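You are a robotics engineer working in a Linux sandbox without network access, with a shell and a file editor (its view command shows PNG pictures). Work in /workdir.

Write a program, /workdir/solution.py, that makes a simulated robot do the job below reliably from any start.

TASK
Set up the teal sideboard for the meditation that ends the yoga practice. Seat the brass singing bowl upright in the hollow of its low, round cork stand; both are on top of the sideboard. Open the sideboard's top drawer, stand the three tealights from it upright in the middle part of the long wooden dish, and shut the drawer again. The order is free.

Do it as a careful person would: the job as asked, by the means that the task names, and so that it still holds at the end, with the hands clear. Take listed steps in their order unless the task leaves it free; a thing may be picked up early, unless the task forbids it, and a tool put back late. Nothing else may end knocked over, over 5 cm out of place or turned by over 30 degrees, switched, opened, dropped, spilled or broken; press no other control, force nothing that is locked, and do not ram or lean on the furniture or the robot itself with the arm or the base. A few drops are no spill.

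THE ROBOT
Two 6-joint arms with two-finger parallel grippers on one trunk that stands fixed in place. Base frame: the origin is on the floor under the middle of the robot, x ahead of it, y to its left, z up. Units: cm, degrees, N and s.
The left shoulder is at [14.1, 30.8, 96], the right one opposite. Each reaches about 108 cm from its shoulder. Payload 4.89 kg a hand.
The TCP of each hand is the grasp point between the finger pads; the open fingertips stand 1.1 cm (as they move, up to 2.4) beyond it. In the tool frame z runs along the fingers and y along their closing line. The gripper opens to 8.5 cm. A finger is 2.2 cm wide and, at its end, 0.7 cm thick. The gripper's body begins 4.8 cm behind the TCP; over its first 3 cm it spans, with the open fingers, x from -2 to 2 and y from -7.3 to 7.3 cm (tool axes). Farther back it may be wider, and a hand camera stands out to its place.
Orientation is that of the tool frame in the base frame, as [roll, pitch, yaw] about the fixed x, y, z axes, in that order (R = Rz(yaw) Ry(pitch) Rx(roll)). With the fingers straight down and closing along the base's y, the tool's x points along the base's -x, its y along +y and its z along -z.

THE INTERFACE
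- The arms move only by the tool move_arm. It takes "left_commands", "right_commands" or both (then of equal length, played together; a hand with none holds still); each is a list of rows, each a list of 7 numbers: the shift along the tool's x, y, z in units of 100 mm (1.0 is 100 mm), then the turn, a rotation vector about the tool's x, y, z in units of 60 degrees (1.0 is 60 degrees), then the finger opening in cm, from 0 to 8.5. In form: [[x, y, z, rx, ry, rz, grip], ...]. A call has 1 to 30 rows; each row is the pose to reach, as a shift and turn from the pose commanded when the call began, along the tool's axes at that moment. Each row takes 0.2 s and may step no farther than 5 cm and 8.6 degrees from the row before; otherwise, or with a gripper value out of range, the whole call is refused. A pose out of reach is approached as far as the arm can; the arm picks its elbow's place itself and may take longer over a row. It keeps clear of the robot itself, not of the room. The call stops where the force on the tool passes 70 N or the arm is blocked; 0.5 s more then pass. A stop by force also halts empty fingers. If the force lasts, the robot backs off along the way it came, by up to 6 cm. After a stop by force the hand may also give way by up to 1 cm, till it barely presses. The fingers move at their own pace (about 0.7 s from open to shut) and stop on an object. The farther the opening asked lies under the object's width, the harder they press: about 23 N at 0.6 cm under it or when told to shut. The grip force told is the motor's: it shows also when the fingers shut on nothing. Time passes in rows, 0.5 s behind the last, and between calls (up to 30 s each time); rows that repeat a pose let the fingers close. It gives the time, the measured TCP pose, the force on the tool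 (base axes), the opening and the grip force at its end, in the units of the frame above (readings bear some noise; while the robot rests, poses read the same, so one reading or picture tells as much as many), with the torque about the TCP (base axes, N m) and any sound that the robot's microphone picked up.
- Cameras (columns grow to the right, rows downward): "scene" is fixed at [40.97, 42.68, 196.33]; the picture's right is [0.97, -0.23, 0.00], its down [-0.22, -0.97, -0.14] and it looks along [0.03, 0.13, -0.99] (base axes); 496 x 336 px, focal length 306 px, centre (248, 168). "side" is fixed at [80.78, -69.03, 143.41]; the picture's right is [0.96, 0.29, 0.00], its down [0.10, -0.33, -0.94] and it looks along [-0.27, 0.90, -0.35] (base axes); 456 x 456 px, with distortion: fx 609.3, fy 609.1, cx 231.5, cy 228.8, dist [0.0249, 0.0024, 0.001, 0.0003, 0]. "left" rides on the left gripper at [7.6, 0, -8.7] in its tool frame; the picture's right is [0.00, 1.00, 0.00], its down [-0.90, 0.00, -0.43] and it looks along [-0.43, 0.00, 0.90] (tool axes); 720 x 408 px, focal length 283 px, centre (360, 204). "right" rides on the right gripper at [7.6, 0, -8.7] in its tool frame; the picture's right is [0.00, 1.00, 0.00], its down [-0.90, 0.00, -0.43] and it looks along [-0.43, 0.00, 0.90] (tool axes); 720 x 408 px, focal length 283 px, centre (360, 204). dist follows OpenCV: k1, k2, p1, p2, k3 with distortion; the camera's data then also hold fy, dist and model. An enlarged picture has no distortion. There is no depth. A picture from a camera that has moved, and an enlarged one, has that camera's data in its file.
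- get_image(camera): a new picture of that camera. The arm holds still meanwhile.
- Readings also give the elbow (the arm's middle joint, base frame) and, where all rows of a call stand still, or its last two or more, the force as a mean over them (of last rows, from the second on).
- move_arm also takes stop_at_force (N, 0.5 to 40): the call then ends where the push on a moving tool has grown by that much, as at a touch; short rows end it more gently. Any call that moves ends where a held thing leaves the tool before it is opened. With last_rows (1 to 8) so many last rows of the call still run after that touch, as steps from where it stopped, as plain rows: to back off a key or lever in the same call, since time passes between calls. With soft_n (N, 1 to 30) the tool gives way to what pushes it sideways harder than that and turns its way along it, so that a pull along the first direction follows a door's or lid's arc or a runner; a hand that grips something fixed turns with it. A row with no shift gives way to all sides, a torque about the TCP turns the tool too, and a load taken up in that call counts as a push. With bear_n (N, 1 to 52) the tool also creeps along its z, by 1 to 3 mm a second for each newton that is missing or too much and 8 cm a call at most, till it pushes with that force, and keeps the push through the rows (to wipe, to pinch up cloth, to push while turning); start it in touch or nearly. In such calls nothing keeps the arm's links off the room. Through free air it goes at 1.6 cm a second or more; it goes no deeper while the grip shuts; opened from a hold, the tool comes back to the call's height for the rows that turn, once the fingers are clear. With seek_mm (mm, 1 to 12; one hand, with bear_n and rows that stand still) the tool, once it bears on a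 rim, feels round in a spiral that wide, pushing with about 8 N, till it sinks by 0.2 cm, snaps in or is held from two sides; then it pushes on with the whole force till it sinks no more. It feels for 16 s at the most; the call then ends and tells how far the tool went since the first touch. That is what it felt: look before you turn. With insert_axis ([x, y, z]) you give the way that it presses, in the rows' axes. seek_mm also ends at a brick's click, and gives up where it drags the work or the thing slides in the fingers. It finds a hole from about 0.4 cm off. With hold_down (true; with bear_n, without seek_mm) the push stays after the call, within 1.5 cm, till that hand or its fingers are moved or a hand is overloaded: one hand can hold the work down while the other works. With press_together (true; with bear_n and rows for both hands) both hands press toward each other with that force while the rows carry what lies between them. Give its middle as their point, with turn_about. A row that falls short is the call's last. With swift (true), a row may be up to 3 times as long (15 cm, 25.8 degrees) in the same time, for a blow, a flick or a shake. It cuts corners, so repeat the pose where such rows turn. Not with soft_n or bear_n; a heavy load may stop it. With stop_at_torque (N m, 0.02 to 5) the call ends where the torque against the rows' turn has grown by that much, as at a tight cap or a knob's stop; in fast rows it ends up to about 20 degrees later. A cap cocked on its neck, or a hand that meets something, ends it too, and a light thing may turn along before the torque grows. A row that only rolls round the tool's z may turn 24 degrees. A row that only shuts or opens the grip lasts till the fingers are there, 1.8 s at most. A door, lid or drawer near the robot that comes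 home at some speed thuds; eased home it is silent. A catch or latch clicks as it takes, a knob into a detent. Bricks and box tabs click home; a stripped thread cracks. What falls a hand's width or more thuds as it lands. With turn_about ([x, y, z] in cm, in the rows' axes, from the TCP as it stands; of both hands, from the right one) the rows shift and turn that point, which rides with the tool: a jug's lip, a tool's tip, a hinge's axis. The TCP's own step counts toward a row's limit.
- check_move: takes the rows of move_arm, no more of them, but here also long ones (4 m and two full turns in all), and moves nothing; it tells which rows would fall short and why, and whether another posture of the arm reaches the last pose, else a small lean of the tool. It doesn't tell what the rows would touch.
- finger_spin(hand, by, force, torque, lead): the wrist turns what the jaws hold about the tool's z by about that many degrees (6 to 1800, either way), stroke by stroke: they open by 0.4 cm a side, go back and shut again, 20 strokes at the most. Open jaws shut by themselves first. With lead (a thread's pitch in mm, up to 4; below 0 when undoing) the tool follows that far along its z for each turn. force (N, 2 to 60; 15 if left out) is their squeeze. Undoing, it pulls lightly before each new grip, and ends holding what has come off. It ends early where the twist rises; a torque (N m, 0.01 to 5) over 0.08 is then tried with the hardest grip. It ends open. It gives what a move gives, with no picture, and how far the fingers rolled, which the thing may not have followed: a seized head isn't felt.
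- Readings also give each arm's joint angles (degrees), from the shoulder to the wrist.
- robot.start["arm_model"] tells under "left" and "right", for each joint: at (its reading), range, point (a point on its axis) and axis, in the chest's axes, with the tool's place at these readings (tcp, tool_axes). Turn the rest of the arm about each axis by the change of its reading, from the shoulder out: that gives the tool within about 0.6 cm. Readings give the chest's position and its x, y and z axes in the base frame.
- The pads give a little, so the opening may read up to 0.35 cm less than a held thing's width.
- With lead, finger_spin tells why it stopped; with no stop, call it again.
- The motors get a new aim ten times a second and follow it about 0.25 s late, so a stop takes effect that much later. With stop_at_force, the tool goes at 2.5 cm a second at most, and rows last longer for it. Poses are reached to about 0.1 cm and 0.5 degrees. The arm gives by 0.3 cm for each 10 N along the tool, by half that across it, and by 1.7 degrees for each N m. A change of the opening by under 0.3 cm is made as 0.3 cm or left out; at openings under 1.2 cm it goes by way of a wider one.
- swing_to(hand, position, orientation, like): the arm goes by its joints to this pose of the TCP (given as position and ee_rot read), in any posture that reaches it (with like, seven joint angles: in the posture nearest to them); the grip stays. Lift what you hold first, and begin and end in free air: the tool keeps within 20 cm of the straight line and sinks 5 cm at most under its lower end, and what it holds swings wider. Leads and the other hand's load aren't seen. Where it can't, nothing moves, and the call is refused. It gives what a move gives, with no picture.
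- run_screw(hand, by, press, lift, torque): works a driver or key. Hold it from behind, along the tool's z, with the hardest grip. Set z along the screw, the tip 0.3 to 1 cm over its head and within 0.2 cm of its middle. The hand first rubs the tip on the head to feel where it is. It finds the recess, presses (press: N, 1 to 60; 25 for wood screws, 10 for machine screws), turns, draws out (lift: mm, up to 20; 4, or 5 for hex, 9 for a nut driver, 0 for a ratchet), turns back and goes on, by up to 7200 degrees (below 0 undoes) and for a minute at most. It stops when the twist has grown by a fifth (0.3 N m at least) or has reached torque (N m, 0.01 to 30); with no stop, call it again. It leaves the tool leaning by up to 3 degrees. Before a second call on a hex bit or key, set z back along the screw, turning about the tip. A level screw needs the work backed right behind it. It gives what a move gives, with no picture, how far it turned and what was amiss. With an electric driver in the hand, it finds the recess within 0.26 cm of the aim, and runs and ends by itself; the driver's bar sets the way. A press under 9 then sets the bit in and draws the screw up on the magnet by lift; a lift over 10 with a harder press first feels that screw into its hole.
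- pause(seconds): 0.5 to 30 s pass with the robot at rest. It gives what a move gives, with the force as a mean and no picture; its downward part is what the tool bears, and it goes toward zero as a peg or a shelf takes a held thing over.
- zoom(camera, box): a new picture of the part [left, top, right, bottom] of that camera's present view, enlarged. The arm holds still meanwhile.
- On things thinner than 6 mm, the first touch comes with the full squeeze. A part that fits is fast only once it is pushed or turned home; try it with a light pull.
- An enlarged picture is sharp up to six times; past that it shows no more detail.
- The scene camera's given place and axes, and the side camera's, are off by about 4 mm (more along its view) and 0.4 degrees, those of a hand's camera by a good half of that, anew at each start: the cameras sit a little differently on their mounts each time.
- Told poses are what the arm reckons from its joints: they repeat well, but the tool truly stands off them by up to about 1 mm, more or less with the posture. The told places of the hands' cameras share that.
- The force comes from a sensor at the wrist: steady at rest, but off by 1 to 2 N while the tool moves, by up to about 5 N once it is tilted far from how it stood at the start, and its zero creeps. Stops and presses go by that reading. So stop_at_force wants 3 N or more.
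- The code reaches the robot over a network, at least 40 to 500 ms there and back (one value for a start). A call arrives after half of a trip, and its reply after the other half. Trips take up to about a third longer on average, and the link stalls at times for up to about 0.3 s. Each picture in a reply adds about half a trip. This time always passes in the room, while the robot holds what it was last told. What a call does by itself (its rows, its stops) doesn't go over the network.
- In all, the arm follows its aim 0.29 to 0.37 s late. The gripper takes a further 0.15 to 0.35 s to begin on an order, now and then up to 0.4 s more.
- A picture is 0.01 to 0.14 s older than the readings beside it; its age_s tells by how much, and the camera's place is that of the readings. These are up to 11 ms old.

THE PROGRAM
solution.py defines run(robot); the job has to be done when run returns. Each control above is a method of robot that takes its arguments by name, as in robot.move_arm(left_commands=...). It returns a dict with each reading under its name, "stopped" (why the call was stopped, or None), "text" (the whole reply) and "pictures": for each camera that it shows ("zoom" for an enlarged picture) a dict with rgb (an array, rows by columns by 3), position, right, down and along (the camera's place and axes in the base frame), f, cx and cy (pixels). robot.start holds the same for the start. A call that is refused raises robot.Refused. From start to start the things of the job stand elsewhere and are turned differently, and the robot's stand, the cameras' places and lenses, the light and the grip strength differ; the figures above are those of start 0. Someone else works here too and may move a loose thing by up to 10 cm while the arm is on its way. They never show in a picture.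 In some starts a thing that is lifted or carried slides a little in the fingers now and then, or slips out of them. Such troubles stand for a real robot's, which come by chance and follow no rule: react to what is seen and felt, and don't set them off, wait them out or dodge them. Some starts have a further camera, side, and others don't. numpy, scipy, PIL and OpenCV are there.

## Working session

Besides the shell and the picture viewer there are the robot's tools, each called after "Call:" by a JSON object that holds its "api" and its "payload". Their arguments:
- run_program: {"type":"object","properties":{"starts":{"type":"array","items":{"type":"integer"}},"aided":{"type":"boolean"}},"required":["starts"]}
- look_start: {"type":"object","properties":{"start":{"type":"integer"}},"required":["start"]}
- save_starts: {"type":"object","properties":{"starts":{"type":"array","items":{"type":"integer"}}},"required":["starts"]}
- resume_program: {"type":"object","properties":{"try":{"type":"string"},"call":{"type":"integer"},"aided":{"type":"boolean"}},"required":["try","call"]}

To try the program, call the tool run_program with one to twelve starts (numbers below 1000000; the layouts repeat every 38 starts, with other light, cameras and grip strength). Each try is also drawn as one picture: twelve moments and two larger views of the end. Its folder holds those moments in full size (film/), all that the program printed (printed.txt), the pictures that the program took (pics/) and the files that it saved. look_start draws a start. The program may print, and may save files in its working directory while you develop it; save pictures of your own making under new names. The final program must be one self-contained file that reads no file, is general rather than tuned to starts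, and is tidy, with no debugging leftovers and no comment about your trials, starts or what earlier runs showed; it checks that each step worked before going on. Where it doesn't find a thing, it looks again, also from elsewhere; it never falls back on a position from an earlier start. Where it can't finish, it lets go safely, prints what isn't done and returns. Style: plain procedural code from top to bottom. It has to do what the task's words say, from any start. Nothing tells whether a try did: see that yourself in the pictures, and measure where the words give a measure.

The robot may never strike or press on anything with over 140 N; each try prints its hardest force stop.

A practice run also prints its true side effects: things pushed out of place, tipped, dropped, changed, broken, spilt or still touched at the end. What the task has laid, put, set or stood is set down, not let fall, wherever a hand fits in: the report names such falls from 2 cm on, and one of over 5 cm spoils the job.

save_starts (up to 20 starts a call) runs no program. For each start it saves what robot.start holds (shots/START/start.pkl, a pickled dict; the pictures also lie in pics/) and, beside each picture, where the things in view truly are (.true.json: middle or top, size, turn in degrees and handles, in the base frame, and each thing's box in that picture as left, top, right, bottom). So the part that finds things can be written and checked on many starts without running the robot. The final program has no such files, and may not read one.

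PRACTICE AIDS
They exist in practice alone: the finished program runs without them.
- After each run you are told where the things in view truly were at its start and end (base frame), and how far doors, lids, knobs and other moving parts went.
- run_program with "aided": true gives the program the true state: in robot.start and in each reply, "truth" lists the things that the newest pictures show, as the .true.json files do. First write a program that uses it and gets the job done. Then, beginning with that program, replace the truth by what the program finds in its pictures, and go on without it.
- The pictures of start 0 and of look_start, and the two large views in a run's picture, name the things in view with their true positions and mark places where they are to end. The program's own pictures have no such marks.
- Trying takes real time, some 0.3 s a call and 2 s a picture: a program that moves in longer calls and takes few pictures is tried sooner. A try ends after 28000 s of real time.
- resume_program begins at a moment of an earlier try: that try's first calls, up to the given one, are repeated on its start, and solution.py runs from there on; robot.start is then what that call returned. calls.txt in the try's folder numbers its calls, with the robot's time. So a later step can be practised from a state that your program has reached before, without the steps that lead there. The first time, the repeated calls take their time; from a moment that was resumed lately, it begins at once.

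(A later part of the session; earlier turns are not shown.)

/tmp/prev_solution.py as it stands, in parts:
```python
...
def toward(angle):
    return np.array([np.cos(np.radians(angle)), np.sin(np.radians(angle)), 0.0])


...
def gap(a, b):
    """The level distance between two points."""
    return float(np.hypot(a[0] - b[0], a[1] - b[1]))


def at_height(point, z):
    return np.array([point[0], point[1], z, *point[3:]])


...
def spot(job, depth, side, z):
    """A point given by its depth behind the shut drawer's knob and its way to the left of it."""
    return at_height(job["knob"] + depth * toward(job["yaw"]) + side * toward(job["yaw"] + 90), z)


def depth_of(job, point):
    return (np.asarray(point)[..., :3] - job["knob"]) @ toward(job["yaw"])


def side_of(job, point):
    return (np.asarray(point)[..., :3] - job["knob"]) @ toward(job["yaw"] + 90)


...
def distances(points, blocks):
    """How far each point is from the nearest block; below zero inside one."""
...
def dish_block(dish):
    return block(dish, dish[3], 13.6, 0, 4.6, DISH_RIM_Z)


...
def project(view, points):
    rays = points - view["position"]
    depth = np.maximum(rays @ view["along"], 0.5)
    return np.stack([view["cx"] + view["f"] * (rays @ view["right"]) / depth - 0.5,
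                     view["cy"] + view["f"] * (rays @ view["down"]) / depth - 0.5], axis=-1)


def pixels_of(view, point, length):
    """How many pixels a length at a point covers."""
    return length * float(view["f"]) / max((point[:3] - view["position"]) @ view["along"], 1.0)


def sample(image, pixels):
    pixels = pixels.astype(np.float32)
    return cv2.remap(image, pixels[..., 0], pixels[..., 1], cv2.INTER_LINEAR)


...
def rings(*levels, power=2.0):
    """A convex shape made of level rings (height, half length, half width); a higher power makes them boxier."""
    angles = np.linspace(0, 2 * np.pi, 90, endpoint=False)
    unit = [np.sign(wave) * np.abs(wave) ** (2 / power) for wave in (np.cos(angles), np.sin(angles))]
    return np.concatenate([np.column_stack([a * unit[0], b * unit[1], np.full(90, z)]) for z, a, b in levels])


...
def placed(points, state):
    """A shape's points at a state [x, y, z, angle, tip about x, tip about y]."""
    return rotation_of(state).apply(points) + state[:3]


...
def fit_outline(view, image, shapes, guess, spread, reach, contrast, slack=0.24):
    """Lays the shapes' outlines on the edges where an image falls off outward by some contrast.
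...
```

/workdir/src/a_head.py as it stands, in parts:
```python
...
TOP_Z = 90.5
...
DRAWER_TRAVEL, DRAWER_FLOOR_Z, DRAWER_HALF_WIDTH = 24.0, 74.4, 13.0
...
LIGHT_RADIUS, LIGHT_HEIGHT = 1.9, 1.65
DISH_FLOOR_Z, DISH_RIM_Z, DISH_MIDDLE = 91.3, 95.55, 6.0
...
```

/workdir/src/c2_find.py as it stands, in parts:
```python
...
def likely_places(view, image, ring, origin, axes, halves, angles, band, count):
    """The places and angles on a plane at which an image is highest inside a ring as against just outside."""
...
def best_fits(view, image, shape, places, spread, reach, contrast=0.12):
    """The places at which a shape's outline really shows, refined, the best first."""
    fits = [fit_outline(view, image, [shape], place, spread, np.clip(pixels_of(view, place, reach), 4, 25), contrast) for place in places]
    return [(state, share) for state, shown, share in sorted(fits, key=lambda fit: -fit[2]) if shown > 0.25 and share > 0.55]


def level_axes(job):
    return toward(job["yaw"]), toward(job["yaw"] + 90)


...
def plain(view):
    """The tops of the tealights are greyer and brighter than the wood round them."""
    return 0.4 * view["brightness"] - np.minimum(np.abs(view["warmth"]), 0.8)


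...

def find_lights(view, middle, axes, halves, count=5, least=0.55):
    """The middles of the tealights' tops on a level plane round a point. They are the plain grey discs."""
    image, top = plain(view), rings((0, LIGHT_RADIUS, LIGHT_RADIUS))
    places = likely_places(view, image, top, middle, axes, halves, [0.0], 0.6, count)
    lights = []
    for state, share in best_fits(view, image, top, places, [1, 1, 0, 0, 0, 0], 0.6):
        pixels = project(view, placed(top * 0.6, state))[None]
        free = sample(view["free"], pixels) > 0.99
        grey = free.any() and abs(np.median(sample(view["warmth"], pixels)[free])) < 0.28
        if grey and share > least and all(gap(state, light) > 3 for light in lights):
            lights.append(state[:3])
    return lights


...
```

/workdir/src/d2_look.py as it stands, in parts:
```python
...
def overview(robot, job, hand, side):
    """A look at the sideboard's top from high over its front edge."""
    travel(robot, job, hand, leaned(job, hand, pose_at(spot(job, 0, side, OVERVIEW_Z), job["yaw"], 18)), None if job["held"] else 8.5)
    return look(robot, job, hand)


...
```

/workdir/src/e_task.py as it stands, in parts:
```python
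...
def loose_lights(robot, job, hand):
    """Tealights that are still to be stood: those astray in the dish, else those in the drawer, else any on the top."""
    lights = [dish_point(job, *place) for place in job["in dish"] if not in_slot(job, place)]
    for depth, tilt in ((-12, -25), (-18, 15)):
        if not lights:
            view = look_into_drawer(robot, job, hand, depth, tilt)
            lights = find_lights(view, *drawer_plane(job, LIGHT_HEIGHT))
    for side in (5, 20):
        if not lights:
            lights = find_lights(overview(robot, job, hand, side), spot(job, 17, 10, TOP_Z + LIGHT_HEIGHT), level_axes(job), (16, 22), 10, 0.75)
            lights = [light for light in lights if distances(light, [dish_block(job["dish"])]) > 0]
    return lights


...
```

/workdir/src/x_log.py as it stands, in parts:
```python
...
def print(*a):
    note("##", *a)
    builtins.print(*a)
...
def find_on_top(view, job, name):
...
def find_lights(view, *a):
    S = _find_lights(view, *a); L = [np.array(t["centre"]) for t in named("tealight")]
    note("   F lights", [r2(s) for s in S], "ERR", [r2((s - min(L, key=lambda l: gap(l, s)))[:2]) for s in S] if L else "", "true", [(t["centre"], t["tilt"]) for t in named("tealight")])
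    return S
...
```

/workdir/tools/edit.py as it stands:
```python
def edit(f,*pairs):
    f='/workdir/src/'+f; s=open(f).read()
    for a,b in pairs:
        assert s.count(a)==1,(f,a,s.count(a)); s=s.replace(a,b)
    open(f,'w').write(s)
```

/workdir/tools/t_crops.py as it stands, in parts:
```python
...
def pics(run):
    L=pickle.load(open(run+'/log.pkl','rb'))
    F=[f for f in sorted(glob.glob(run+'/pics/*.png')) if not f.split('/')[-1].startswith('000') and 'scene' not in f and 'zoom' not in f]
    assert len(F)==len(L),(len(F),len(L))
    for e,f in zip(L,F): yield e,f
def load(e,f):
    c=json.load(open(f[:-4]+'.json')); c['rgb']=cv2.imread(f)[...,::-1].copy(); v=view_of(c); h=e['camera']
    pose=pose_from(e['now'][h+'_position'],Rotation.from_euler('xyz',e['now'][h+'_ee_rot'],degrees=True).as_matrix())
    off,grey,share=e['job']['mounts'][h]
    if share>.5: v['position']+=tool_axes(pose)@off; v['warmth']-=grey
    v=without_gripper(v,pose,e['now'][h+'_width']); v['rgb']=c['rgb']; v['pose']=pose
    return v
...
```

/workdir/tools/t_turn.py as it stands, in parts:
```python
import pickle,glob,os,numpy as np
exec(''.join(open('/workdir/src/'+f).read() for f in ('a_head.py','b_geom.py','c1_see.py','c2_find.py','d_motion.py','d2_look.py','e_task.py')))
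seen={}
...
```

```bash
cd /workdir; python3 -c "
from PIL import Image
ims=[Image.open(f'runs/039_start131/pics/{n}_right.png') for n in ('110','113','120','123')]
W,H=ims[0].size
o=Image.new('RGB',(2*W,2*H))
for i,m in enumerate(ims): o.paste(m,((i%2)*W,(i//2)*H))
o.save('view/t131.png')"; cat tools/t_crops.py; cat src/x_log.py; cat src/x_drop2.py
```

```text
"""crops of tealights by true tilt"""
import sys,pickle,glob,json,numpy as np,cv2,re
exec(''.join(open('/workdir/src/'+f).read() for f in ('a_head.py','b_geom.py','c1_see.py','c2_find.py')))
def pics(run):
    L=pickle.load(open(run+'/log.pkl','rb'))
    F=[f for f in sorted(glob.glob(run+'/pics/*.png')) if not f.split('/')[-1].startswith('000') and 'scene' not in f and 'zoom' not in f]
    assert len(F)==len(L),(len(F),len(L))
    for e,f in zip(L,F): yield e,f
def load(e,f):
    c=json.load(open(f[:-4]+'.json')); c['rgb']=cv2.imread(f)[...,::-1].copy(); v=view_of(c); h=e['camera']
    pose=pose_from(e['now'][h+'_position'],Rotation.from_euler('xyz',e['now'][h+'_ee_rot'],degrees=True).as_matrix())
    off,grey,share=e['job']['mounts'][h]
    if share>.5: v['position']+=tool_axes(pose)@off; v['warmth']-=grey
    v=without_gripper(v,pose,e['now'][h+'_width']); v['rgb']=c['rgb']; v['pose']=pose
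    return v
if __name__=='__main__':
    G={0:[],90:[],180:[]}
    for run in sorted(glob.glob('runs/031*')):
        for e,f in pics(run):
            if not e['tag'].startswith(('light_near','look_into')): continue
            v=None
            for t in e['truth']:
                if t['name']!='tealight': continue
                v=v or load(e,f); c=np.array(t['centre']); p=project(v,c); r=pixels_of(v,c,3.2)
                if not(r<p[0]<720-r and r<p[1]<408-r) or r<22: continue
                crop=cv2.resize(v['rgb'][int(p[1]-r):int(p[1]+r),int(p[0]-r):int(p[0]+r)],(130,130),interpolation=cv2.INTER_CUBIC)
                G[int(round(t['tilt']/90))*90].append(crop)
    rows=[]
    for k,g in G.items():
        print(k,len(g)); g=[g[i] for i in np.linspace(0,len(g)-1,20).astype(int)]; rows+=[np.hstack(g[:10]),np.hstack(g[10:])]
    cv2.imwrite('/tmp/crops.png',(255*(np.vstack(rows)/255)**0.8).astype(np.uint8)[...,::-1])

# ================= development logging
import pickle, builtins, inspect as _inspect
LOG = []
TRACE = open("trace.txt", "w")
CALLS = [0]
TRUTH = [[]]
def note(*a):
    builtins.print(*a, file=TRACE, flush=True)
def print(*a):
    note("##", *a)
    builtins.print(*a)
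def r2(a): return np.round(a, 2).tolist()
_send = send
def send(robot, job, hand, rows, **options):
    ok = _send(robot, job, hand, rows, **options)
    n = job["now"]; CALLS[0] += 1
    p = where(job, hand)
    uv = (round(float(depth_of(job, p)), 2), round(float(side_of(job, p)), 2)) if "knob" in job else ""
    note(CALLS[0], "t", n["t"], hand[0], len(rows), r2(p), "uv", uv, "F", n[hand + "_ft_force"], "w", n[hand + "_width"], options, n["stopped"] or "", *[l for l in n["text"].split("\n") if "reach" in l or "sound" in l.lower() or "heard" in l])
    return ok
class Spy:
    def __init__(self, robot): self.robot = robot
    def get_image(self, camera):
        self.reply = self.robot.get_image(camera=camera)
        return self.reply
_look = look
def look(robot, job, hand):
    spy = Spy(robot); view = _look(spy, job, hand); CALLS[0] += 1
    TRUTH[0] = spy.reply.get("truth", [])
    tag = "/".join(f.function for f in _inspect.stack()[1:3])
    LOG.append(pickle.loads(pickle.dumps(dict(tag=tag, camera=hand, truth=TRUTH[0], t=spy.reply.get("t"), call=CALLS[0],
               now={k: v for k, v in job["now"].items() if k not in ("pictures", "truth", "arm_model")}, job={k: v for k, v in job.items() if k != "now"}))))
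    pickle.dump(LOG, open("log.pkl", "wb"))
    note(CALLS[0], "look", tag)
    return view
def named(name): return [t for t in TRUTH[0] if t["name"] == name]
_find_on_top, _find_knob, _find_lights, _find_front = find_on_top, find_knob, find_lights, find_front
def find_on_top(view, job, name):
    s = _find_on_top(view, job, name); t = named({"dish": "long dish", "stand": "bowl ring", "bowl": "singing bowl"}[name])
    err = ""
    if s is not None and t:
        e = s[:2] - (t[0]["centre"] if name == "bowl" else t[0]["top"])[:2]
        err = r2([e @ toward(s[3])[:2], e @ toward(s[3] + 90)[:2], wrapped(2 * (s[3] - t[0]["yaw"])) / 2]) if name == "dish" else r2(e)
        if name == "bowl": err = (err, t[0]["centre"][2], t[0]["tilt"])
    note("   F", name, None if s is None else r2(s), "ERR", err)
    return s
def find_knob(view, job, *a):
    s = _find_knob(view, job, *a); t = named("top drawer of the sideboard")
    note("   F knob", None if s is None else r2(s), "ERR", r2(s - t[0]["handles"][0]) if t and s is not None else "")
    return s
def find_lights(view, *a):
    S = _find_lights(view, *a); L = [np.array(t["centre"]) for t in named("tealight")]
    note("   F lights", [r2(s) for s in S], "ERR", [r2((s - min(L, key=lambda l: gap(l, s)))[:2]) for s in S] if L else "", "true", [(t["centre"], t["tilt"]) for t in named("tealight")])
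    return S
def find_front(view):
    r = _find_front(view); note("   F front", round(float(r[0]), 3), r2(r[1]), r[2]); return r
_rolled = find_rolled_light
def find_rolled_light(*a):
    r = _rolled(*a); note("   F rolled", [r2(x) for x in r or []], [(t["centre"], t["tilt"]) for t in named("tealight")]); return r
_wick, _median = shows_wick, cv2.medianBlur
def shows_wick(robot, hand, view, light):
    seen = []
    def spy(patch, k):
        m = _median(patch, k); seen.append(float(np.abs(patch - m).max())); return m
    cv2.medianBlur = spy
    r = _wick(robot, hand, view, light); cv2.medianBlur = _median; CALLS[0] += 1
    T = named("tealight")
    note("   WICK", r, round(seen[0], 3), min(T, key=lambda t: gap(t["centre"], light))["tilt"] if T else "")
    return r

# ================= forced high drops of tealights
_send2 = send
DROP = {"n": 0, "count": 0, "last": None, "seed": None}
PLANS = [(0, 9), (1, 3), (1, 8), (2, 3), (0, 12)]
def send(robot, job, hand, rows, **options):
    if DROP["seed"] is None: DROP["seed"] = int(abs(robot.start["pictures"]["scene"]["position"][0]) * 100)
    if job["held"] != "light":
        DROP["count"] = 0; DROP["last"] = None
        return _send2(robot, job, hand, rows, **options)
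    if DROP["last"] is None:
        DROP["last"] = where(job, hand)[2] < 85 and len(job["slots"]) >= DROP["n"]
    n = DROP["count"]; DROP["count"] += 1
    at, row = PLANS[(DROP["seed"] + DROP["n"]) % len(PLANS)]
    if DROP["last"] and n == at:
        DROP["n"] += 1; DROP["last"] = False
        keep = rows[0][6]; row = min(row, len(rows) - 1)
        rows = [r if i < row else r[:6] + [4.8] for i, r in enumerate(rows)][:row + 4]
        rows += [rows[-1]] * 3
        _send2(robot, job, hand, rows)
        _send2(robot, job, hand, [[0.0] * 6 + [keep]] * 2)
        note("## FORCED DROP light", at, row, r2(where(job, hand)[:3]))
        raise Setback("dropped")
    return _send2(robot, job, hand, rows, **options)
def seat_bowl(robot, job): job["seated"] = True
def inspect(robot, job):
    hand = work_with(robot, job, nearest_hand(job, job["dish"], job["stand"]))
    look_into_dish(robot, job, hand, overview(robot, job, hand, OVERVIEW_SIDES[0]), 3)
```

View /workdir/view/t131.png

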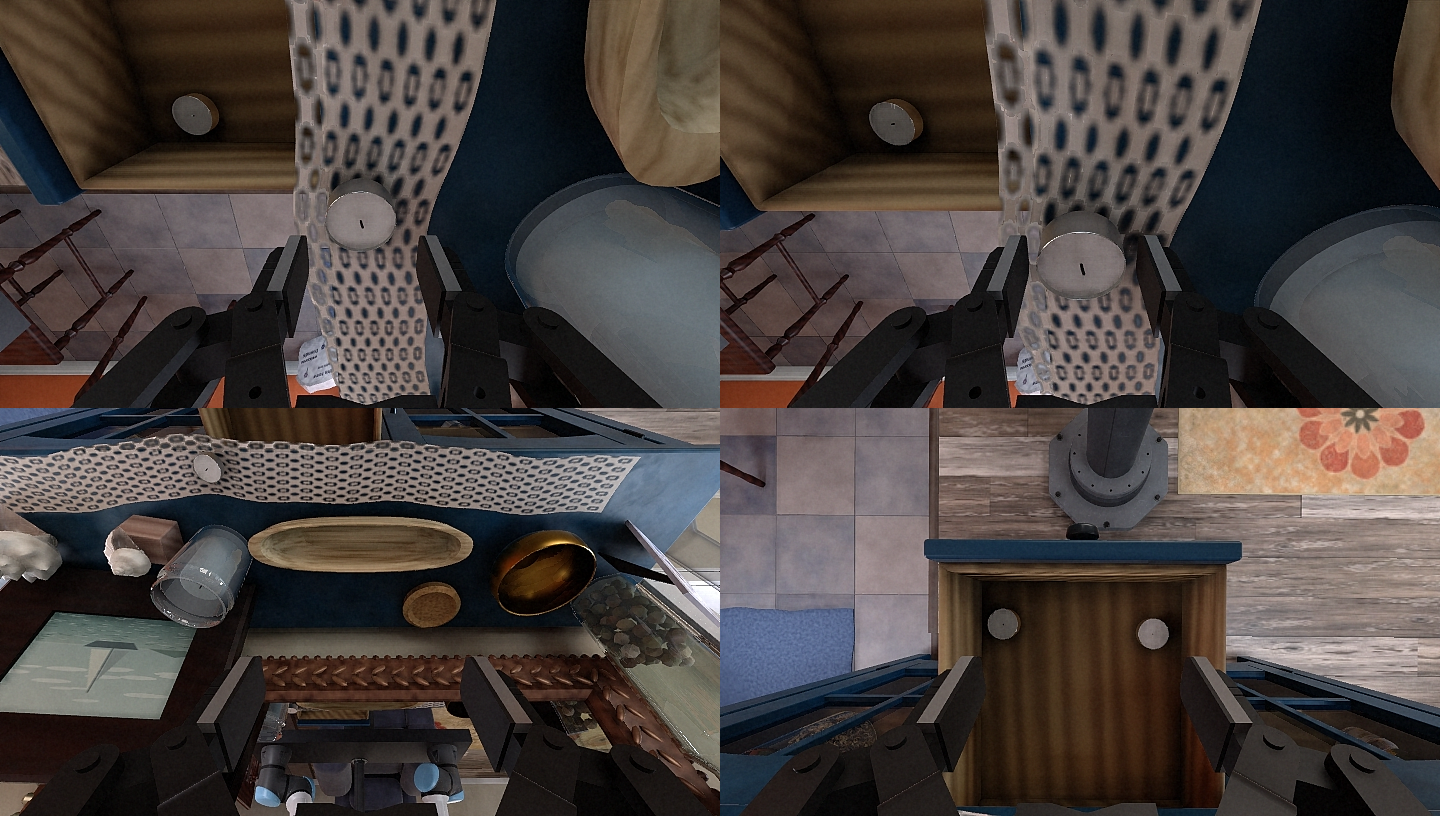

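```bash
cd /workdir; cat > tools/t_lace.py <<'EOF'
import sys; sys.path.insert(0,'tools')
from t_crops import *
import t_crops as T
from multiprocessing import Pool
def finder(view, middle, axes, halves, count, least, size):
    image, top = plain(view), rings((0, LIGHT_RADIUS, LIGHT_RADIUS))
    if size:
        k=int(pixels_of(view, middle, size))|1
        image=cv2.morphologyEx(image, cv2.MORPH_OPEN, cv2.getStructuringElement(cv2.MORPH_ELLIPSE,(k,k)))
    places = likely_places(view, image, top, middle, axes, halves, [0.0], 0.6, count)
    lights = []
    for state, share in best_fits(view, image, top, places, [1, 1, 0, 0, 0, 0], 0.6):
        pixels = project(view, placed(top * 0.6, state))[None]
        free = sample(view["free"], pixels) > 0.99
        grey = free.any() and abs(np.median(sample(view["warmth"], pixels)[free])) < 0.28
        if grey and share > least and all(gap(state, light) > 3 for light,_ in lights):
            lights.append((state[:3],share))
    return lights
SIZES=(0,0.6,0.9,1.2)
def one(run):
    out=[]
    try: P=list(pics(run))
    except Exception as ex: return out
    seen=0
    for e,f in P:
        L=[np.array(t['centre']) for t in e['truth'] if t['name']=='tealight' and abs(t['centre'][2]-91.35)<0.25]
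        job=e['job']
        if e['tag'].startswith('light_near') and L:
            v=load(e,f); l=min(L,key=lambda l:gap(l,v['pose']))
            if gap(l,v['pose'])>3: continue
            r=[]
            for s in SIZES:
                S=finder(v,at_height(l,92.15),level_axes(job),(1.5,1.5),1,0.3,s)
                r.append((round(S[0][1],2),round(gap(S[0][0],l),2)) if S else None)
            out.append(('near',f,r))
        elif e['tag'].startswith('overview') and 'dish' in job and e['truth']:
            seen+=1
            if seen>(5 if L else 2): continue
            v=load(e,f); r=[]
            A=[np.array(t['centre']) for t in e['truth'] if t['name']=='tealight']
            for s in SIZES:
                S=finder(v,spot(job,17,10,92.15),level_axes(job),(16,27),10,0.5,s)
                S=[x for x in S if distances(x[0],[dish_block(job['dish'])])>0]
                true=[round(x[1],2) for x in S if L and min(gap(x[0],l) for l in L)<1]
                false=[(round(x[1],2),round(depth_of(job,x[0])),round(side_of(job,x[0]))) for x in S if not L or min(gap(x[0],l) for l in L)>=1]
                r.append((true,false))
            out.append(('over',len(L),f,r))
    return out
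if __name__=='__main__':
    runs=sorted(r for r in glob.glob('runs/0[23]*') if glob.glob(r+'/log.pkl'))
    print(len(runs))
    with Pool(6) as p: R=sum(p.map(one,runs,1),[])
    pickle.dump(R,open('/tmp/lace.pkl','wb'))
EOF
nproc; time OMP_NUM_THREADS=1 python3 tools/t_lace.py; python3 - <<'EOF'
import pickle
R=pickle.load(open('/tmp/lace.pkl','rb'))
for r in R:
    if r[0]=='near': print(r[1][5:],[None if x is None else (float(x[0]),x[1]) for x in r[2]])
for r in R:
    if r[0]=='over' and r[1]: print(r[2][5:],[[float(t) for t in x[0]] for x in r[3]])
import numpy as np
for i in range(4):
    F=sorted([(float(f[0]),f[1],f[2],r[2][5:20]) for r in R if r[0]=='over' for f in r[3][i][1]],reverse=True)
    print(i,len([r for r in R if r[0]=='over']),len(F),F[:8])
EOF
```

```text
2
94
033_start307/pics/168_right.png [(0.72, 0.01), (0.74, 0.01), (0.75, 0.0), (0.75, 0.02)]
033_start307/pics/171_right.png [(0.81, 0.05), (0.7, 0.06), (0.7, 0.06), (0.73, 0.07)]
034_start114/pics/093_left.png [(0.83, 0.06), (0.84, 0.09), (0.87, 0.09), (0.89, 0.08)]
034_start114/pics/096_left.png [(0.64, 0.1), None, None, None]
034_start114/pics/189_left.png [(0.85, 0.17), (0.76, 0.21), (0.77, 0.21), (0.84, 0.21)]
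034_start114/pics/192_left.png [(0.87, 0.2), (0.84, 0.25), (0.86, 0.25), (0.89, 0.24)]
034_start114/pics/230_left.png [(0.78, 0.04), (0.77, 0.05), (0.75, 0.05), (0.76, 0.05)]
034_start114/pics/233_left.png [(0.68, 0.03), None, None, (0.56, 0.75)]
034_start115/pics/087_right.png [(0.88, 0.04), (0.83, 0.06), (0.81, 0.05), (0.8, 0.05)]
034_start115/pics/090_right.png [(0.74, 0.06), (0.63, 0.08), (0.68, 0.08), None]
034_start115/pics/180_right.png [(0.87, 0.1), (0.91, 0.13), (0.9, 0.13), (0.91, 0.12)]
034_start115/pics/183_right.png [None, (0.57, 0.78), (0.58, 0.78), (0.72, 0.16)]
034_start115/pics/218_right.png [(0.88, 0.09), (0.92, 0.08), (0.92, 0.08), (0.94, 0.08)]
034_start115/pics/221_right.png [(0.79, 0.06), (0.77, 0.05), (0.77, 0.05), (0.77, 0.05)]
035_start116/pics/176_right.png [(0.66, 0.09), (0.68, 0.09), (0.75, 0.07), None]
035_start116/pics/179_right.png [(0.67, 0.09), (0.69, 0.1), (0.58, 0.94), (0.61, 0.97)]
038_start120/pics/162_right.png [(0.88, 0.08), (0.87, 0.08), (0.79, 0.08), (0.8, 0.08)]
038_start120/pics/165_right.png [(0.86, 0.08), (0.84, 0.08), (0.9, 0.08), (0.91, 0.09)]
038_start120/pics/277_right.png [(0.87, 0.07), (0.91, 0.07), (0.88, 0.08), (0.92, 0.09)]
038_start120/pics/280_right.png [(0.9, 0.05), (0.94, 0.05), (0.96, 0.06), (0.99, 0.06)]
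038_start124/pics/157_right.png [(0.9, 0.06), (0.9, 0.06), (0.9, 0.06), (0.93, 0.06)]
038_start124/pics/161_right.png [(0.72, 0.07), (0.74, 0.07), (0.81, 0.07), (0.85, 0.07)]
038_start125/pics/273_right.png [(0.89, 0.07), (0.89, 0.07), (0.87, 0.07), (0.86, 0.06)]
038_start125/pics/276_right.png [(0.81, 0.09), (0.78, 0.1), (0.78, 0.1), (0.89, 0.09)]
038_start126/pics/176_right.png [(0.88, 0.06), (0.96, 0.06), (0.99, 0.05), (0.98, 0.05)]
038_start126/pics/179_right.png [(0.86, 0.05), (0.89, 0.05), (0.9, 0.04), (0.92, 0.05)]
038_start127/pics/172_right.png [(0.87, 0.03), (0.85, 0.03), (0.79, 0.03), (0.8, 0.03)]
038_start127/pics/175_right.png [(0.86, 0.05), (0.81, 0.05), (0.83, 0.05), (0.84, 0.05)]
038_start128/pics/113_right.png [(0.85, 0.07), (0.86, 0.07), (0.85, 0.07), (0.83, 0.07)]
038_start128/pics/117_right.png [(0.8, 0.12), (0.81, 0.12), (0.84, 0.13), (0.97, 0.13)]
039_start128/pics/186_right.png [(0.74, 0.07), (0.79, 0.05), (0.81, 0.05), (0.81, 0.06)]
039_start128/pics/190_right.png [(0.74, 0.04), (0.7, 0.05), (0.74, 0.05), (0.65, 0.42)]
039_start128/pics/221_right.png [(0.82, 0.07), (0.84, 0.05), (0.78, 0.07), (0.75, 0.07)]
039_start128/pics/224_right.png [(0.9, 0.07), (0.9, 0.08), (0.88, 0.08), (0.9, 0.08)]
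039_start129/pics/195_right.png [(0.72, 0.12), (0.72, 0.12), (0.72, 0.11), (0.71, 0.12)]
039_start129/pics/198_right.png [(0.71, 0.13), (0.72, 0.13), (0.74, 0.13), (0.73, 0.15)]
039_start131/pics/110_right.png [(0.68, 0.08), (0.7, 0.09), (0.84, 0.1), None]
039_start131/pics/113_right.png [(0.63, 0.08), None, None, None]
039_start145/pics/335_left.png [(0.75, 0.13), (0.73, 0.12), (0.7, 0.12), None]
039_start145/pics/338_left.png [None, (0.61, 0.1), (0.6, 0.69), None]
033_start307/pics/055_right.png [[0.85], [0.84], [0.9], [0.95]]
033_start307/pics/165_right.png [[0.82], [0.83], [0.87], [0.94]]
034_start114/pics/112_left.png [[0.92], [0.91], [0.9], [0.89]]
034_start114/pics/186_left.png [[0.92], [0.92], [0.87], [0.86]]
034_start115/pics/105_right.png [[0.93], [0.9], [0.9], [0.92]]
034_start115/pics/176_right.png [[0.9], [0.89], [0.92], [0.91]]
039_start128/pics/057_right.png [[0.94], [0.95], [0.98], [0.98]]
039_start128/pics/133_right.png [[0.89], [0.9], [0.97], [0.96]]
039_start128/pics/216_right.png [[0.92], [0.93], [0.97], [0.99]]
039_start131/pics/120_right.png [[], [], [], [0.82]]
039_start131/pics/192_right.png [[], [], [], [0.75]]
039_start131/pics/231_right.png [[], [], [], [0.82]]
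0 178 124 [(0.7, 20, 11, '025_start4/pics'), (0.69, 20, 10, '031_start106/pi'), (0.69, 20, 10, '029_start102/pi'), (0.69, 20, 10, '025_start5/pics'), (0.67, 20, 11, '029_start106/pi'), (0.67, 20, 10, '038_start122/pi'), (0.67, 20, 10, '025_start10/pic'), (0.67, 20, 9, '024_start2/pics')]
1 178 97 [(0.7, 20, 11, '025_start4/pics'), (0.69, 20, 10, '029_start102/pi'), (0.69, 20, 10, '025_start5/pics'), (0.68, 20, 11, '026_start98/pic'), (0.68, 20, 10, '026_start90/pic'), (0.67, 20, 10, '031_start106/pi'), (0.67, 20, 9, '024_start2/pics'), (0.67, 20, 6, '026_start90/pic')]
2 178 117 [(0.71, 20, 11, '025_start4/pics'), (0.7, 20, 12, '033_start308/pi'), (0.7, 20, 10, '025_start5/pics'), (0.69, 20, 10, '029_start102/pi'), (0.69, 20, 10, '026_start90/pic'), (0.68, 20, 10, '038_start122/pi'), (0.68, 20, 10, '029_start102/pi'), (0.67, 20, 11, '026_start98/pic')]
3 178 136 [(0.72, 20, 18, '038_start123/pi'), (0.71, 20, 12, '033_start308/pi'), (0.71, 20, 11, '025_start4/pics'), (0.69, 20, 12, '033_start309/pi'), (0.69, 20, 12, '029_start102/pi'), (0.68, 20, 11, '025_start4/pics'), (0.68, 20, 10, '033_start307/pi'), (0.68, 20, 10, '026_start90/pic')]
real	3m21.633s
user	6m32.211s
sys	0m0.683s
```

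```bash
cd /workdir; grep -H "WICK" runs/03[6-9]*/trace.txt | awk '{print $1,$3,$4,$5}' | sed 's/runs.//; s/.trace.txt://' | sort -k3 -n | awk '{printf "%s %s %s %s | ", $1,$2,$3,$4; if (NR%5==0) print ""}'; echo; ls tools; cat tools/t_wick*.py | head -80
```

```text
038_start126 False 0.007 180 | 038_start126 False 0.01 180 | 039_start131 False 0.01 180 | 038_start128 False 0.012 180 | 039_start129 False 0.016 180 | 
039_start145 False 0.017 180 | 038_start127 False 0.018 180 | 038_start123 False 0.021 180 | 038_start124 False 0.021 180 | 038_start125 False 0.023 180 | 
038_start120 False 0.034 180 | 038_start120 False 0.036 180 | 039_start128 False 0.046 180 | 038_start122 True 0.181 0 | 038_start125 True 0.212 0 | 
038_start126 True 0.222 0 | 039_start129 True 0.225 0 | 038_start128 True 0.235 0 | 039_start129 True 0.241 2 | 039_start128 True 0.257 0 | 
038_start120 True 0.264 2 | 039_start128 True 0.271 0 | 038_start120 True 0.274 0 | 038_start124 True 0.294 0 | 039_start128 True 0.329 0 | 
039_start122 True 0.333 0 | 039_start122 True 0.334 0 | 038_start126 True 0.335 0 | 038_start120 True 0.344 0 | 039_start129 True 0.372 0 | 
039_start130 True 0.372 0 | 038_start123 True 0.384 0 | 038_start128 True 0.396 0 | 038_start125 True 0.413 0 | 038_start125 True 0.431 2 | 
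038_start128 True 0.438 2 | 038_start128 True 0.443 0 | 039_start145 True 0.463 0 | 039_start130 True 0.466 0 | 038_start122 True 0.483 0 | 
039_start130 True 0.509 0 | 038_start122 True 0.601 0 | 038_start122 True 0.611 0 | 039_start145 True 0.622 0 | 039_start130 True 0.627 0 | 
039_start131 True 0.644 0 | 039_start131 True 0.654 0 | 039_start122 True 0.655 0 | 038_start120 True 0.676 0 | 038_start127 True 0.713 0 | 
038_start127 True 0.72 0 | 039_start131 True 0.727 0 | 039_start122 True 0.798 0 | 038_start126 True 0.834 0 | 039_start129 True 0.843 0 | 
038_start124 True 0.852 0 | 038_start125 True 0.852 0 | 038_start127 True 0.927 0 | 038_start127 True 0.928 0 | 039_start129 True 1.043 0 | 
039_start130 True 1.057 0 | 038_start126 True 1.086 2 | 039_start145 True 1.137 0 | 038_start123 True 1.151 0 | 038_start122 True 1.193 0 | 
038_start124 True 1.202 2 | 038_start125 True 1.229 0 | 039_start128 True 1.235 0 | 038_start124 True 1.268 0 | 039_start130 True 1.309 0 | 
039_start145 True 1.314 0 | 038_start128 True 1.345 0 | 038_start127 True 1.349 0 | 038_start126 True 1.358 0 | 039_start128 True 1.366 0 | 
039_start122 True 1.374 0 | 038_start125 True 1.377 0 | 038_start124 True 1.396 0 | 039_start131 True 1.397 0 | 038_start122 True 1.4 0 | 
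039_start122 True 1.414 36 | 038_start127 True 1.415 0 | 039_start129 True 1.427 0 | 038_start120 True 1.444 0 | 038_start128 True 1.538 0 | 
039_start145 True 1.538 0 | 038_start120 True 1.598 0 | 
build.sh
cam.py
edit.py
g.py
lib0.py
mont.py
runlog.py
shots.py
summ.py
t_b.py
t_beside.py
t_bowl.py
t_corner.py
t_cres.py
t_crops.py
t_dish.py
t_disp.py
t_drags.py
t_draw.py
t_drops.py
t_feas.py
t_feas2.py
t_front.py
t_front2.py
t_front3.py
t_front4.py
t_geom.py
t_hand.py
t_held.py
t_lace.py
t_lights.py
t_map.py
t_margin.py
t_mount.py
t_open.py
t_outline.py
t_ov.py
t_over.py
t_res.py
t_res2.py
t_res3.py
t_rim.py
t_rim2.py
t_seat.py
t_shape.py
t_share.py
t_slide.py
t_slide2.py
t_stand.py
t_survey.py
t_turn.py
t_wick.py
t_wick2.py
t_wick3.py
import sys; sys.argv=sys.argv[:1]+sys.argv[1:]
src=open('/workdir/tools/t_crops.py').read().split("if __name__")[0]; exec(src)
import os
from multiprocessing import Pool
def wick(view, light):
    _, pixels = flatten(view, light + 0.2*UP, np.eye(3), (0.9, 0.9), 0.05)
    patch = sample(view["brightness"], pixels)
    return cv2.morphologyEx(patch, cv2.MORPH_BLACKHAT, np.ones((9, 9))).max()
def one(run):
    out=[]
    try: P=list(pics(run))
    except Exception as x: return out
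    for e,f in P:
        if not e['tag'].startswith('light_near'): continue
        h=e['camera']; tcp=np.array(e['now'][h+'_position'])
        T=[t for t in e['truth'] if t['name']=='tealight']
        if not T: continue
        t=min(T,key=lambda t:gap(t['centre'],tcp))
        try: v=load(e,f)
        except Exception as x: continue
        c=np.array(t['centre']); top=at_height(c,c[2]+0.75)
        s=find_lights(v,top,np.eye(3)[:2],(1.5,1.5),1)
        out.append((run[5:],round(t['tilt']),round(tcp[2]-top[2],1),bool(s),round(float(wick(v,s[0] if s else top)),3)))
    return out
if __name__=='__main__':
    runs=[r for a in sys.argv[1:] for r in sorted(glob.glob(a)) if os.path.exists(r+'/log.pkl')]
    R=sum(Pool(os.cpu_count()).map(one,runs),[])
    for near in (True,False):
        for tilt in (0,180,90):
            S=sorted([r for r in R if abs(r[1]-tilt)<30 and (r[2]<2.5)==near],key=lambda r:r[4])
            print('near' if near else 'far',tilt,len(S),'found',sum(r[3] for r in S))
            if S: print('  ',[(r[0],r[4]) for r in (S[:6] if tilt==0 else S[::-1][:8])], 'median',S[len(S)//2][4])
exec(open('/workdir/tools/t_wick.py').read().split("def one")[0])
def one(run):
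    out=[]
    try: P=list(pics(run))
    except Exception as x: return out
    for e,f in P:
        if not e['tag'].startswith('light_near'): continue
        h=e['camera']; tcp=np.array(e['now'][h+'_position'])
        T=[t for t in e['truth'] if t['name']=='tealight']
        if not T: continue
        t=min(T,key=lambda t:gap(t['centre'],tcp))
        c=np.array(t['centre']); top=at_height(c,c[2]+0.75)
        if tcp[2]-top[2]>2.5: continue
        v=load(e,f)
        s=find_lights(v,top,np.eye(3)[:2],(1.5,1.5),1)
        p=project(v,top); r=55
        crop=cv2.resize(v['rgb'][int(p[1]-r):int(p[1]+r),int(p[0]-r):int(p[0]+r)],(160,160),interpolation=cv2.INTER_CUBIC)
        out.append((round(t['tilt']),float(wick(v,s[0] if s else top)),crop))
    return out
if __name__=='__main__':
    runs=[r for a in sys.argv[1:] for r in sorted(glob.glob(a)) if os.path.exists(r+'/log.pkl')]
    R=sum(Pool(2).map(one,runs),[])
    U=sorted([r for r in R if r[0]<30],key=lambda r:r[1]); D=[r for r in R if r[0]>150]
    print(len(U),[round(u[1],2) for u in U[:16]])
    rows=[np.hstack([u[2] for u in U[:8]]),np.hstack([u[2] for u in U[8:16]]),np.hstack([u[2] for u in D[:8]])]
    cv2.imwrite('/tmp/crops.png',(255*(np.vstack(rows)/255)**0.8).astype(np.uint8)[...,::-1])
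exec(open('/workdir/tools/t_wick.py').read().split("def one")[0])
def feats(view,light):
    F=[]
    for half in (0.6,0.9):
        _, pixels = flatten(view, light, np.eye(3), (half, half), 0.05)
        b=sample(view["brightness"], pixels); w=sample(view["warmth"], pixels)
        F+=[cv2.morphologyEx(b, cv2.MORPH_BLACKHAT, np.ones((9, 9))).max(), np.abs(b-cv2.blur(b,(7,7))).max(), np.abs(b-cv2.medianBlur(b,5)).max(),
            np.abs(w-cv2.blur(w,(9,9))).max(), np.ptp(b-cv2.blur(b,(9,9))), np.ptp(b-cv2.blur(b,(9,9)))+np.ptp(w-cv2.blur(w,(9,9)))]
    return F
def one(run):
    out=[]
    try: P=list(pics(run))
    except Exception as x: return out
    for e,f in P:
        if not e['tag'].startswith('light_near'): continue
        h=e['camera']; tcp=np.array(e['now'][h+'_position'])
        T=[t for t in e['truth'] if t['name']=='tealight']
        if not T: continue
        t=min(T,key=lambda t:gap(t['centre'],tcp))
        c=np.array(t['centre']); top=at_height(c,c[2]+0.75)
        if tcp[2]-top[2]>2.5: continue
        v=load(e,f)
```

```bash
cd /workdir; cat > tools/t_lace2.py <<'EOF'
import sys; sys.path.insert(0,'tools')
from t_crops import *
R=pickle.load(open('/tmp/lace.pkl','rb'))
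near={r[1] for r in R if r[0]=='near'}
rng=np.random.default_rng(0)
top = rings((0, LIGHT_RADIUS, LIGHT_RADIUS))
for run in sorted({f.split('/pics')[0] for f in near}):
    for e,f in pics(run):
        if f not in near: continue
        v=load(e,f); L=[np.array(t['centre']) for t in e['truth'] if t['name']=='tealight' and abs(t['centre'][2]-91.35)<0.25]
        l=at_height(min(L,key=lambda l:gap(l,v['pose'])),92.15); image=plain(v); out=[]
        for k in range(3):
            g=l+[*rng.normal(0,0.1,2),0]
            st,shown,share=fit_outline(v,image,[top],[*g,0,0,0],[1,1,0,0,0,0],np.clip(pixels_of(v,g,0.6),4,25),0.12)
            old=find_lights(v,g,level_axes(e['job']),(1.5,1.5),1)
            out.append((round(float(share),2),round(gap(st,l),2),round(gap(old[0],l),2) if old else None))
        g=l+4.5*toward(v['pose'][3]+180)
        st,shown,share=fit_outline(v,image,[top],[*g,0,0,0],[1,1,0,0,0,0],np.clip(pixels_of(v,g,0.6),4,25),0.12)
        print(f[5:],out,'absent',round(float(share),2))
EOF
python3 tools/t_lace2.py
```

```text
033_start307/pics/168_right.png [(0.72, 0.01, 0.01), (0.72, 0.01, 0.01), (0.73, 0.01, 0.01)] absent 0.0
033_start307/pics/171_right.png [(0.81, 0.05, 0.05), (0.81, 0.05, 0.05), (0.81, 0.05, 0.05)] absent 0.0
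034_start114/pics/093_left.png [(0.85, 0.06, 0.06), (0.85, 0.06, 0.06), (0.85, 0.06, 0.06)] absent 0.27
034_start114/pics/096_left.png [(0.62, 0.1, 0.1), (0.64, 0.1, 0.1), (0.64, 0.1, 0.1)] absent 0.25
034_start114/pics/189_left.png [(0.86, 0.17, 0.17), (0.86, 0.17, 0.17), (0.86, 0.17, 0.17)] absent 0.31
034_start114/pics/192_left.png [(0.86, 0.2, 0.2), (0.89, 0.2, 0.2), (0.86, 0.2, 0.2)] absent 0.26
034_start114/pics/230_left.png [(0.77, 0.04, 0.04), (0.77, 0.04, 0.04), (0.77, 0.04, 0.04)] absent 0.3
034_start114/pics/233_left.png [(0.65, 0.02, 0.03), (0.65, 0.02, 0.03), (0.65, 0.02, 0.03)] absent 0.25
034_start115/pics/087_right.png [(0.88, 0.05, 0.04), (0.89, 0.04, 0.04), (0.88, 0.04, 0.04)] absent 0.37
034_start115/pics/090_right.png [(0.74, 0.07, 0.06), (0.74, 0.07, 0.07), (0.74, 0.06, 0.07)] absent 0.26
034_start115/pics/180_right.png [(0.87, 0.1, 0.1), (0.87, 0.1, 0.1), (0.87, 0.1, 0.1)] absent 0.32
034_start115/pics/183_right.png [(0.8, 0.11, None), (0.8, 0.11, 0.12), (0.8, 0.11, None)] absent 0.33
034_start115/pics/218_right.png [(0.88, 0.09, 0.09), (0.88, 0.09, 0.09), (0.88, 0.09, 0.09)] absent 0.24
034_start115/pics/221_right.png [(0.79, 0.05, 0.06), (0.79, 0.05, 0.05), (0.79, 0.05, 0.06)] absent 0.26
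035_start116/pics/176_right.png [(0.66, 0.09, 0.09), (0.66, 0.09, 0.09), (0.66, 0.09, 0.09)] absent 0.39
035_start116/pics/179_right.png [(0.67, 0.09, 0.09), (0.67, 0.09, 0.09), (0.67, 0.09, 0.09)] absent 0.29
038_start120/pics/162_right.png [(0.88, 0.08, 0.08), (0.88, 0.08, 0.08), (0.88, 0.08, 0.08)] absent 0.32
038_start120/pics/165_right.png [(0.84, 0.08, 0.08), (0.84, 0.08, 0.08), (0.84, 0.08, 0.08)] absent 0.3
038_start120/pics/277_right.png [(0.87, 0.07, 0.07), (0.87, 0.07, 0.07), (0.87, 0.07, 0.07)] absent 0.24
038_start120/pics/280_right.png [(0.92, 0.05, 0.05), (0.9, 0.05, 0.05), (0.92, 0.05, 0.05)] absent 0.21
038_start124/pics/157_right.png [(0.88, 0.06, 0.06), (0.9, 0.06, 0.06), (0.9, 0.06, 0.06)] absent 0.31
038_start124/pics/161_right.png [(0.72, 0.07, 0.07), (0.72, 0.07, 0.07), (0.72, 0.07, 0.07)] absent 0.32
038_start125/pics/273_right.png [(0.89, 0.07, 0.07), (0.89, 0.07, 0.07), (0.89, 0.07, 0.07)] absent 0.25
038_start125/pics/276_right.png [(0.79, 0.09, 0.09), (0.79, 0.09, 0.09), (0.79, 0.09, 0.09)] absent 0.26
038_start126/pics/176_right.png [(0.88, 0.06, 0.06), (0.87, 0.06, 0.06), (0.88, 0.06, 0.06)] absent 0.29
038_start126/pics/179_right.png [(0.86, 0.05, 0.05), (0.86, 0.05, 0.05), (0.86, 0.05, 0.05)] absent 0.24
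038_start127/pics/172_right.png [(0.87, 0.03, 0.03), (0.87, 0.03, 0.03), (0.87, 0.03, 0.03)] absent 0.35
038_start127/pics/175_right.png [(0.86, 0.05, 0.05), (0.86, 0.05, 0.05), (0.86, 0.05, 0.05)] absent 0.35
038_start128/pics/113_right.png [(0.85, 0.07, 0.07), (0.85, 0.07, 0.07), (0.85, 0.07, 0.08)] absent 0.24
038_start128/pics/117_right.png [(0.81, 0.12, 0.12), (0.81, 0.12, 0.12), (0.81, 0.12, 0.12)] absent 0.31
039_start128/pics/186_right.png [(0.74, 0.07, 0.06), (0.74, 0.06, 0.07), (0.74, 0.07, 0.07)] absent 0.42
039_start128/pics/190_right.png [(0.73, 0.04, 0.04), (0.73, 0.04, 0.04), (0.74, 0.04, 0.04)] absent 0.33
039_start128/pics/221_right.png [(0.82, 0.06, 0.07), (0.82, 0.07, 0.07), (0.82, 0.07, 0.07)] absent 0.24
039_start128/pics/224_right.png [(0.9, 0.07, 0.07), (0.9, 0.07, 0.07), (0.9, 0.07, 0.07)] absent 0.21
039_start129/pics/195_right.png [(0.72, 0.12, 0.12), (0.72, 0.12, 0.12), (0.72, 0.12, 0.12)] absent 0.25
039_start129/pics/198_right.png [(0.72, 0.13, 0.13), (0.72, 0.13, 0.13), (0.74, 0.13, 0.13)] absent 0.28
039_start131/pics/110_right.png [(0.69, 0.08, 0.08), (0.68, 0.08, 0.08), (0.69, 0.08, 0.08)] absent 0.34
039_start131/pics/113_right.png [(0.63, 0.08, 0.08), (0.63, 0.08, None), (0.63, 0.08, 0.08)] absent 0.29
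039_start145/pics/335_left.png [(0.76, 0.13, 0.13), (0.76, 0.13, 0.13), (0.76, 0.13, 0.13)] absent 0.33
039_start145/pics/338_left.png [(0.72, 0.08, 0.09), (0.71, 0.09, None), (0.74, 0.09, 0.08)] absent 0.32
```

```bash
cd /workdir; python3 - <<'EOF'
import sys; sys.path.insert(0,'tools')
from edit import edit
edit('c2_find.py',
('''def find_lights(view, middle, axes, halves, count=5, least=0.55):
    """The middles of the tealights' tops on a level plane round a point. They are the plain grey discs."""
    image, top = plain(view), rings((0, LIGHT_RADIUS, LIGHT_RADIUS))
    places = likely_places(view, image, top, middle, axes, halves, [0.0], 0.6, count)
''','''def find_lights(view, middle, axes, halves, count=5, least=0.55, finest=0.0):
    """The middles of the tealights' tops on a level plane at and round a point.

    They are the plain grey discs. Grey things narrower than the finest width, such as strands of lace, are wiped out first.
    """
    brush = cv2.getStructuringElement(cv2.MORPH_ELLIPSE, (int(pixels_of(view, middle, finest)) | 1,) * 2)
    image, top = cv2.morphologyEx(plain(view), cv2.MORPH_OPEN, brush), rings((0, LIGHT_RADIUS, LIGHT_RADIUS))
    places = [np.array([*middle, 0, 0, 0])] + likely_places(view, image, top, middle, axes, halves, [0.0], 0.6, count)
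'''))
edit('e_task.py',
('''            lights = find_lights(overview(robot, job, hand, side), spot(job, 17, 10, TOP_Z + LIGHT_HEIGHT), level_axes(job), (16, 22), 10, 0.75)
''','''            view, middle = overview(robot, job, hand, side), spot(job, 17, 10, TOP_Z + LIGHT_HEIGHT)
            lights = find_lights(view, middle, level_axes(job), (16, 27), count=10, least=0.75, finest=1.2)
'''))
EOF
sed -i 's/def find_lights(view, \*a):/def find_lights(view, *a, **k):/; s/S = _find_lights(view, \*a);/S = _find_lights(view, *a, **k);/' src/x_log.py
cat > tools/t_lights2.py <<'EOF'
"""regression of find_lights in the drawer, the dish and close up: misses and false finds"""
import sys; sys.path.insert(0,'tools')
from t_crops import *
from multiprocessing import Pool
def one(run):
    out=[]
    try: P=list(pics(run))
    except Exception as ex: return out
    for e,f in P:
        job=e['job']; T=[t for t in e['truth'] if t['name']=='tealight']
        if not e['truth']: continue
        if e['tag'].startswith('look_into_drawer/loose'):
            v=load(e,f); S=find_lights(v,spot(job,17.5-job['opened'],0,DRAWER_FLOOR_Z+LIGHT_HEIGHT),level_axes(job),(12,12)); L=[t['centre'] for t in T if t['centre'][2]<80]; k='drawer'
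        elif e['tag'].endswith('/stand_one_light') and e['tag'].startswith('stand_one') or e['tag'].startswith('overview/inspect'):
            v=load(e,f); d=find_on_top(v,job,'dish')
            if d is None: continue
            S=find_lights(v,at_height(d[:3],DISH_FLOOR_Z+LIGHT_HEIGHT),(toward(d[3]),toward(d[3]+90)),(14,2.5)); L=[t['centre'] for t in T if t['centre'][2]>91.8]; k='dish'
        elif e['tag'].startswith('stand_one_light'):
            v=load(e,f); d=find_on_top(v,job,'dish')
            if d is None: continue
            S=find_lights(v,at_height(d[:3],DISH_FLOOR_Z+LIGHT_HEIGHT),(toward(d[3]),toward(d[3]+90)),(14,2.5)); L=[t['centre'] for t in T if t['centre'][2]>91.8]; k='dish'
        else: continue
        false=[s for s in S if not L or min(gap(s,l) for l in L)>0.8]; miss=[l for l in L if not S or min(gap(s,l) for s in S)>0.8]
        out.append((k,f,len(L),len(false),len(miss),max([min(gap(s,l) for l in L) for s in S] if L and S else [0])))
    return out
if __name__=='__main__':
    runs=[r for a in sys.argv[1:] for r in sorted(glob.glob(a)) if glob.glob(r+'/log.pkl')]
    with Pool(2) as p: R=sum(p.map(one,runs,1),[])
    for k in ('drawer','dish'):
        S=[r for r in R if r[0]==k]; print(k,len(S),'lights',sum(r[2] for r in S),'false',sum(r[3] for r in S),'missed',sum(r[4] for r in S),'worst',round(max(r[5] for r in S),2))
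        for r in S:
            if r[3] or r[4]: print('  ',r)
EOF
time OMP_NUM_THREADS=1 python3 tools/t_lights2.py 'runs/024*' 'runs/025*' 'runs/026*' 'runs/033*'
```

```text
drawer 54 lights 89 false 0 missed 0 worst 0.29
dish 75 lights 183 false 0 missed 0 worst 0.44
real	0m19.345s
user	0m35.727s
sys	0m0.377s
```

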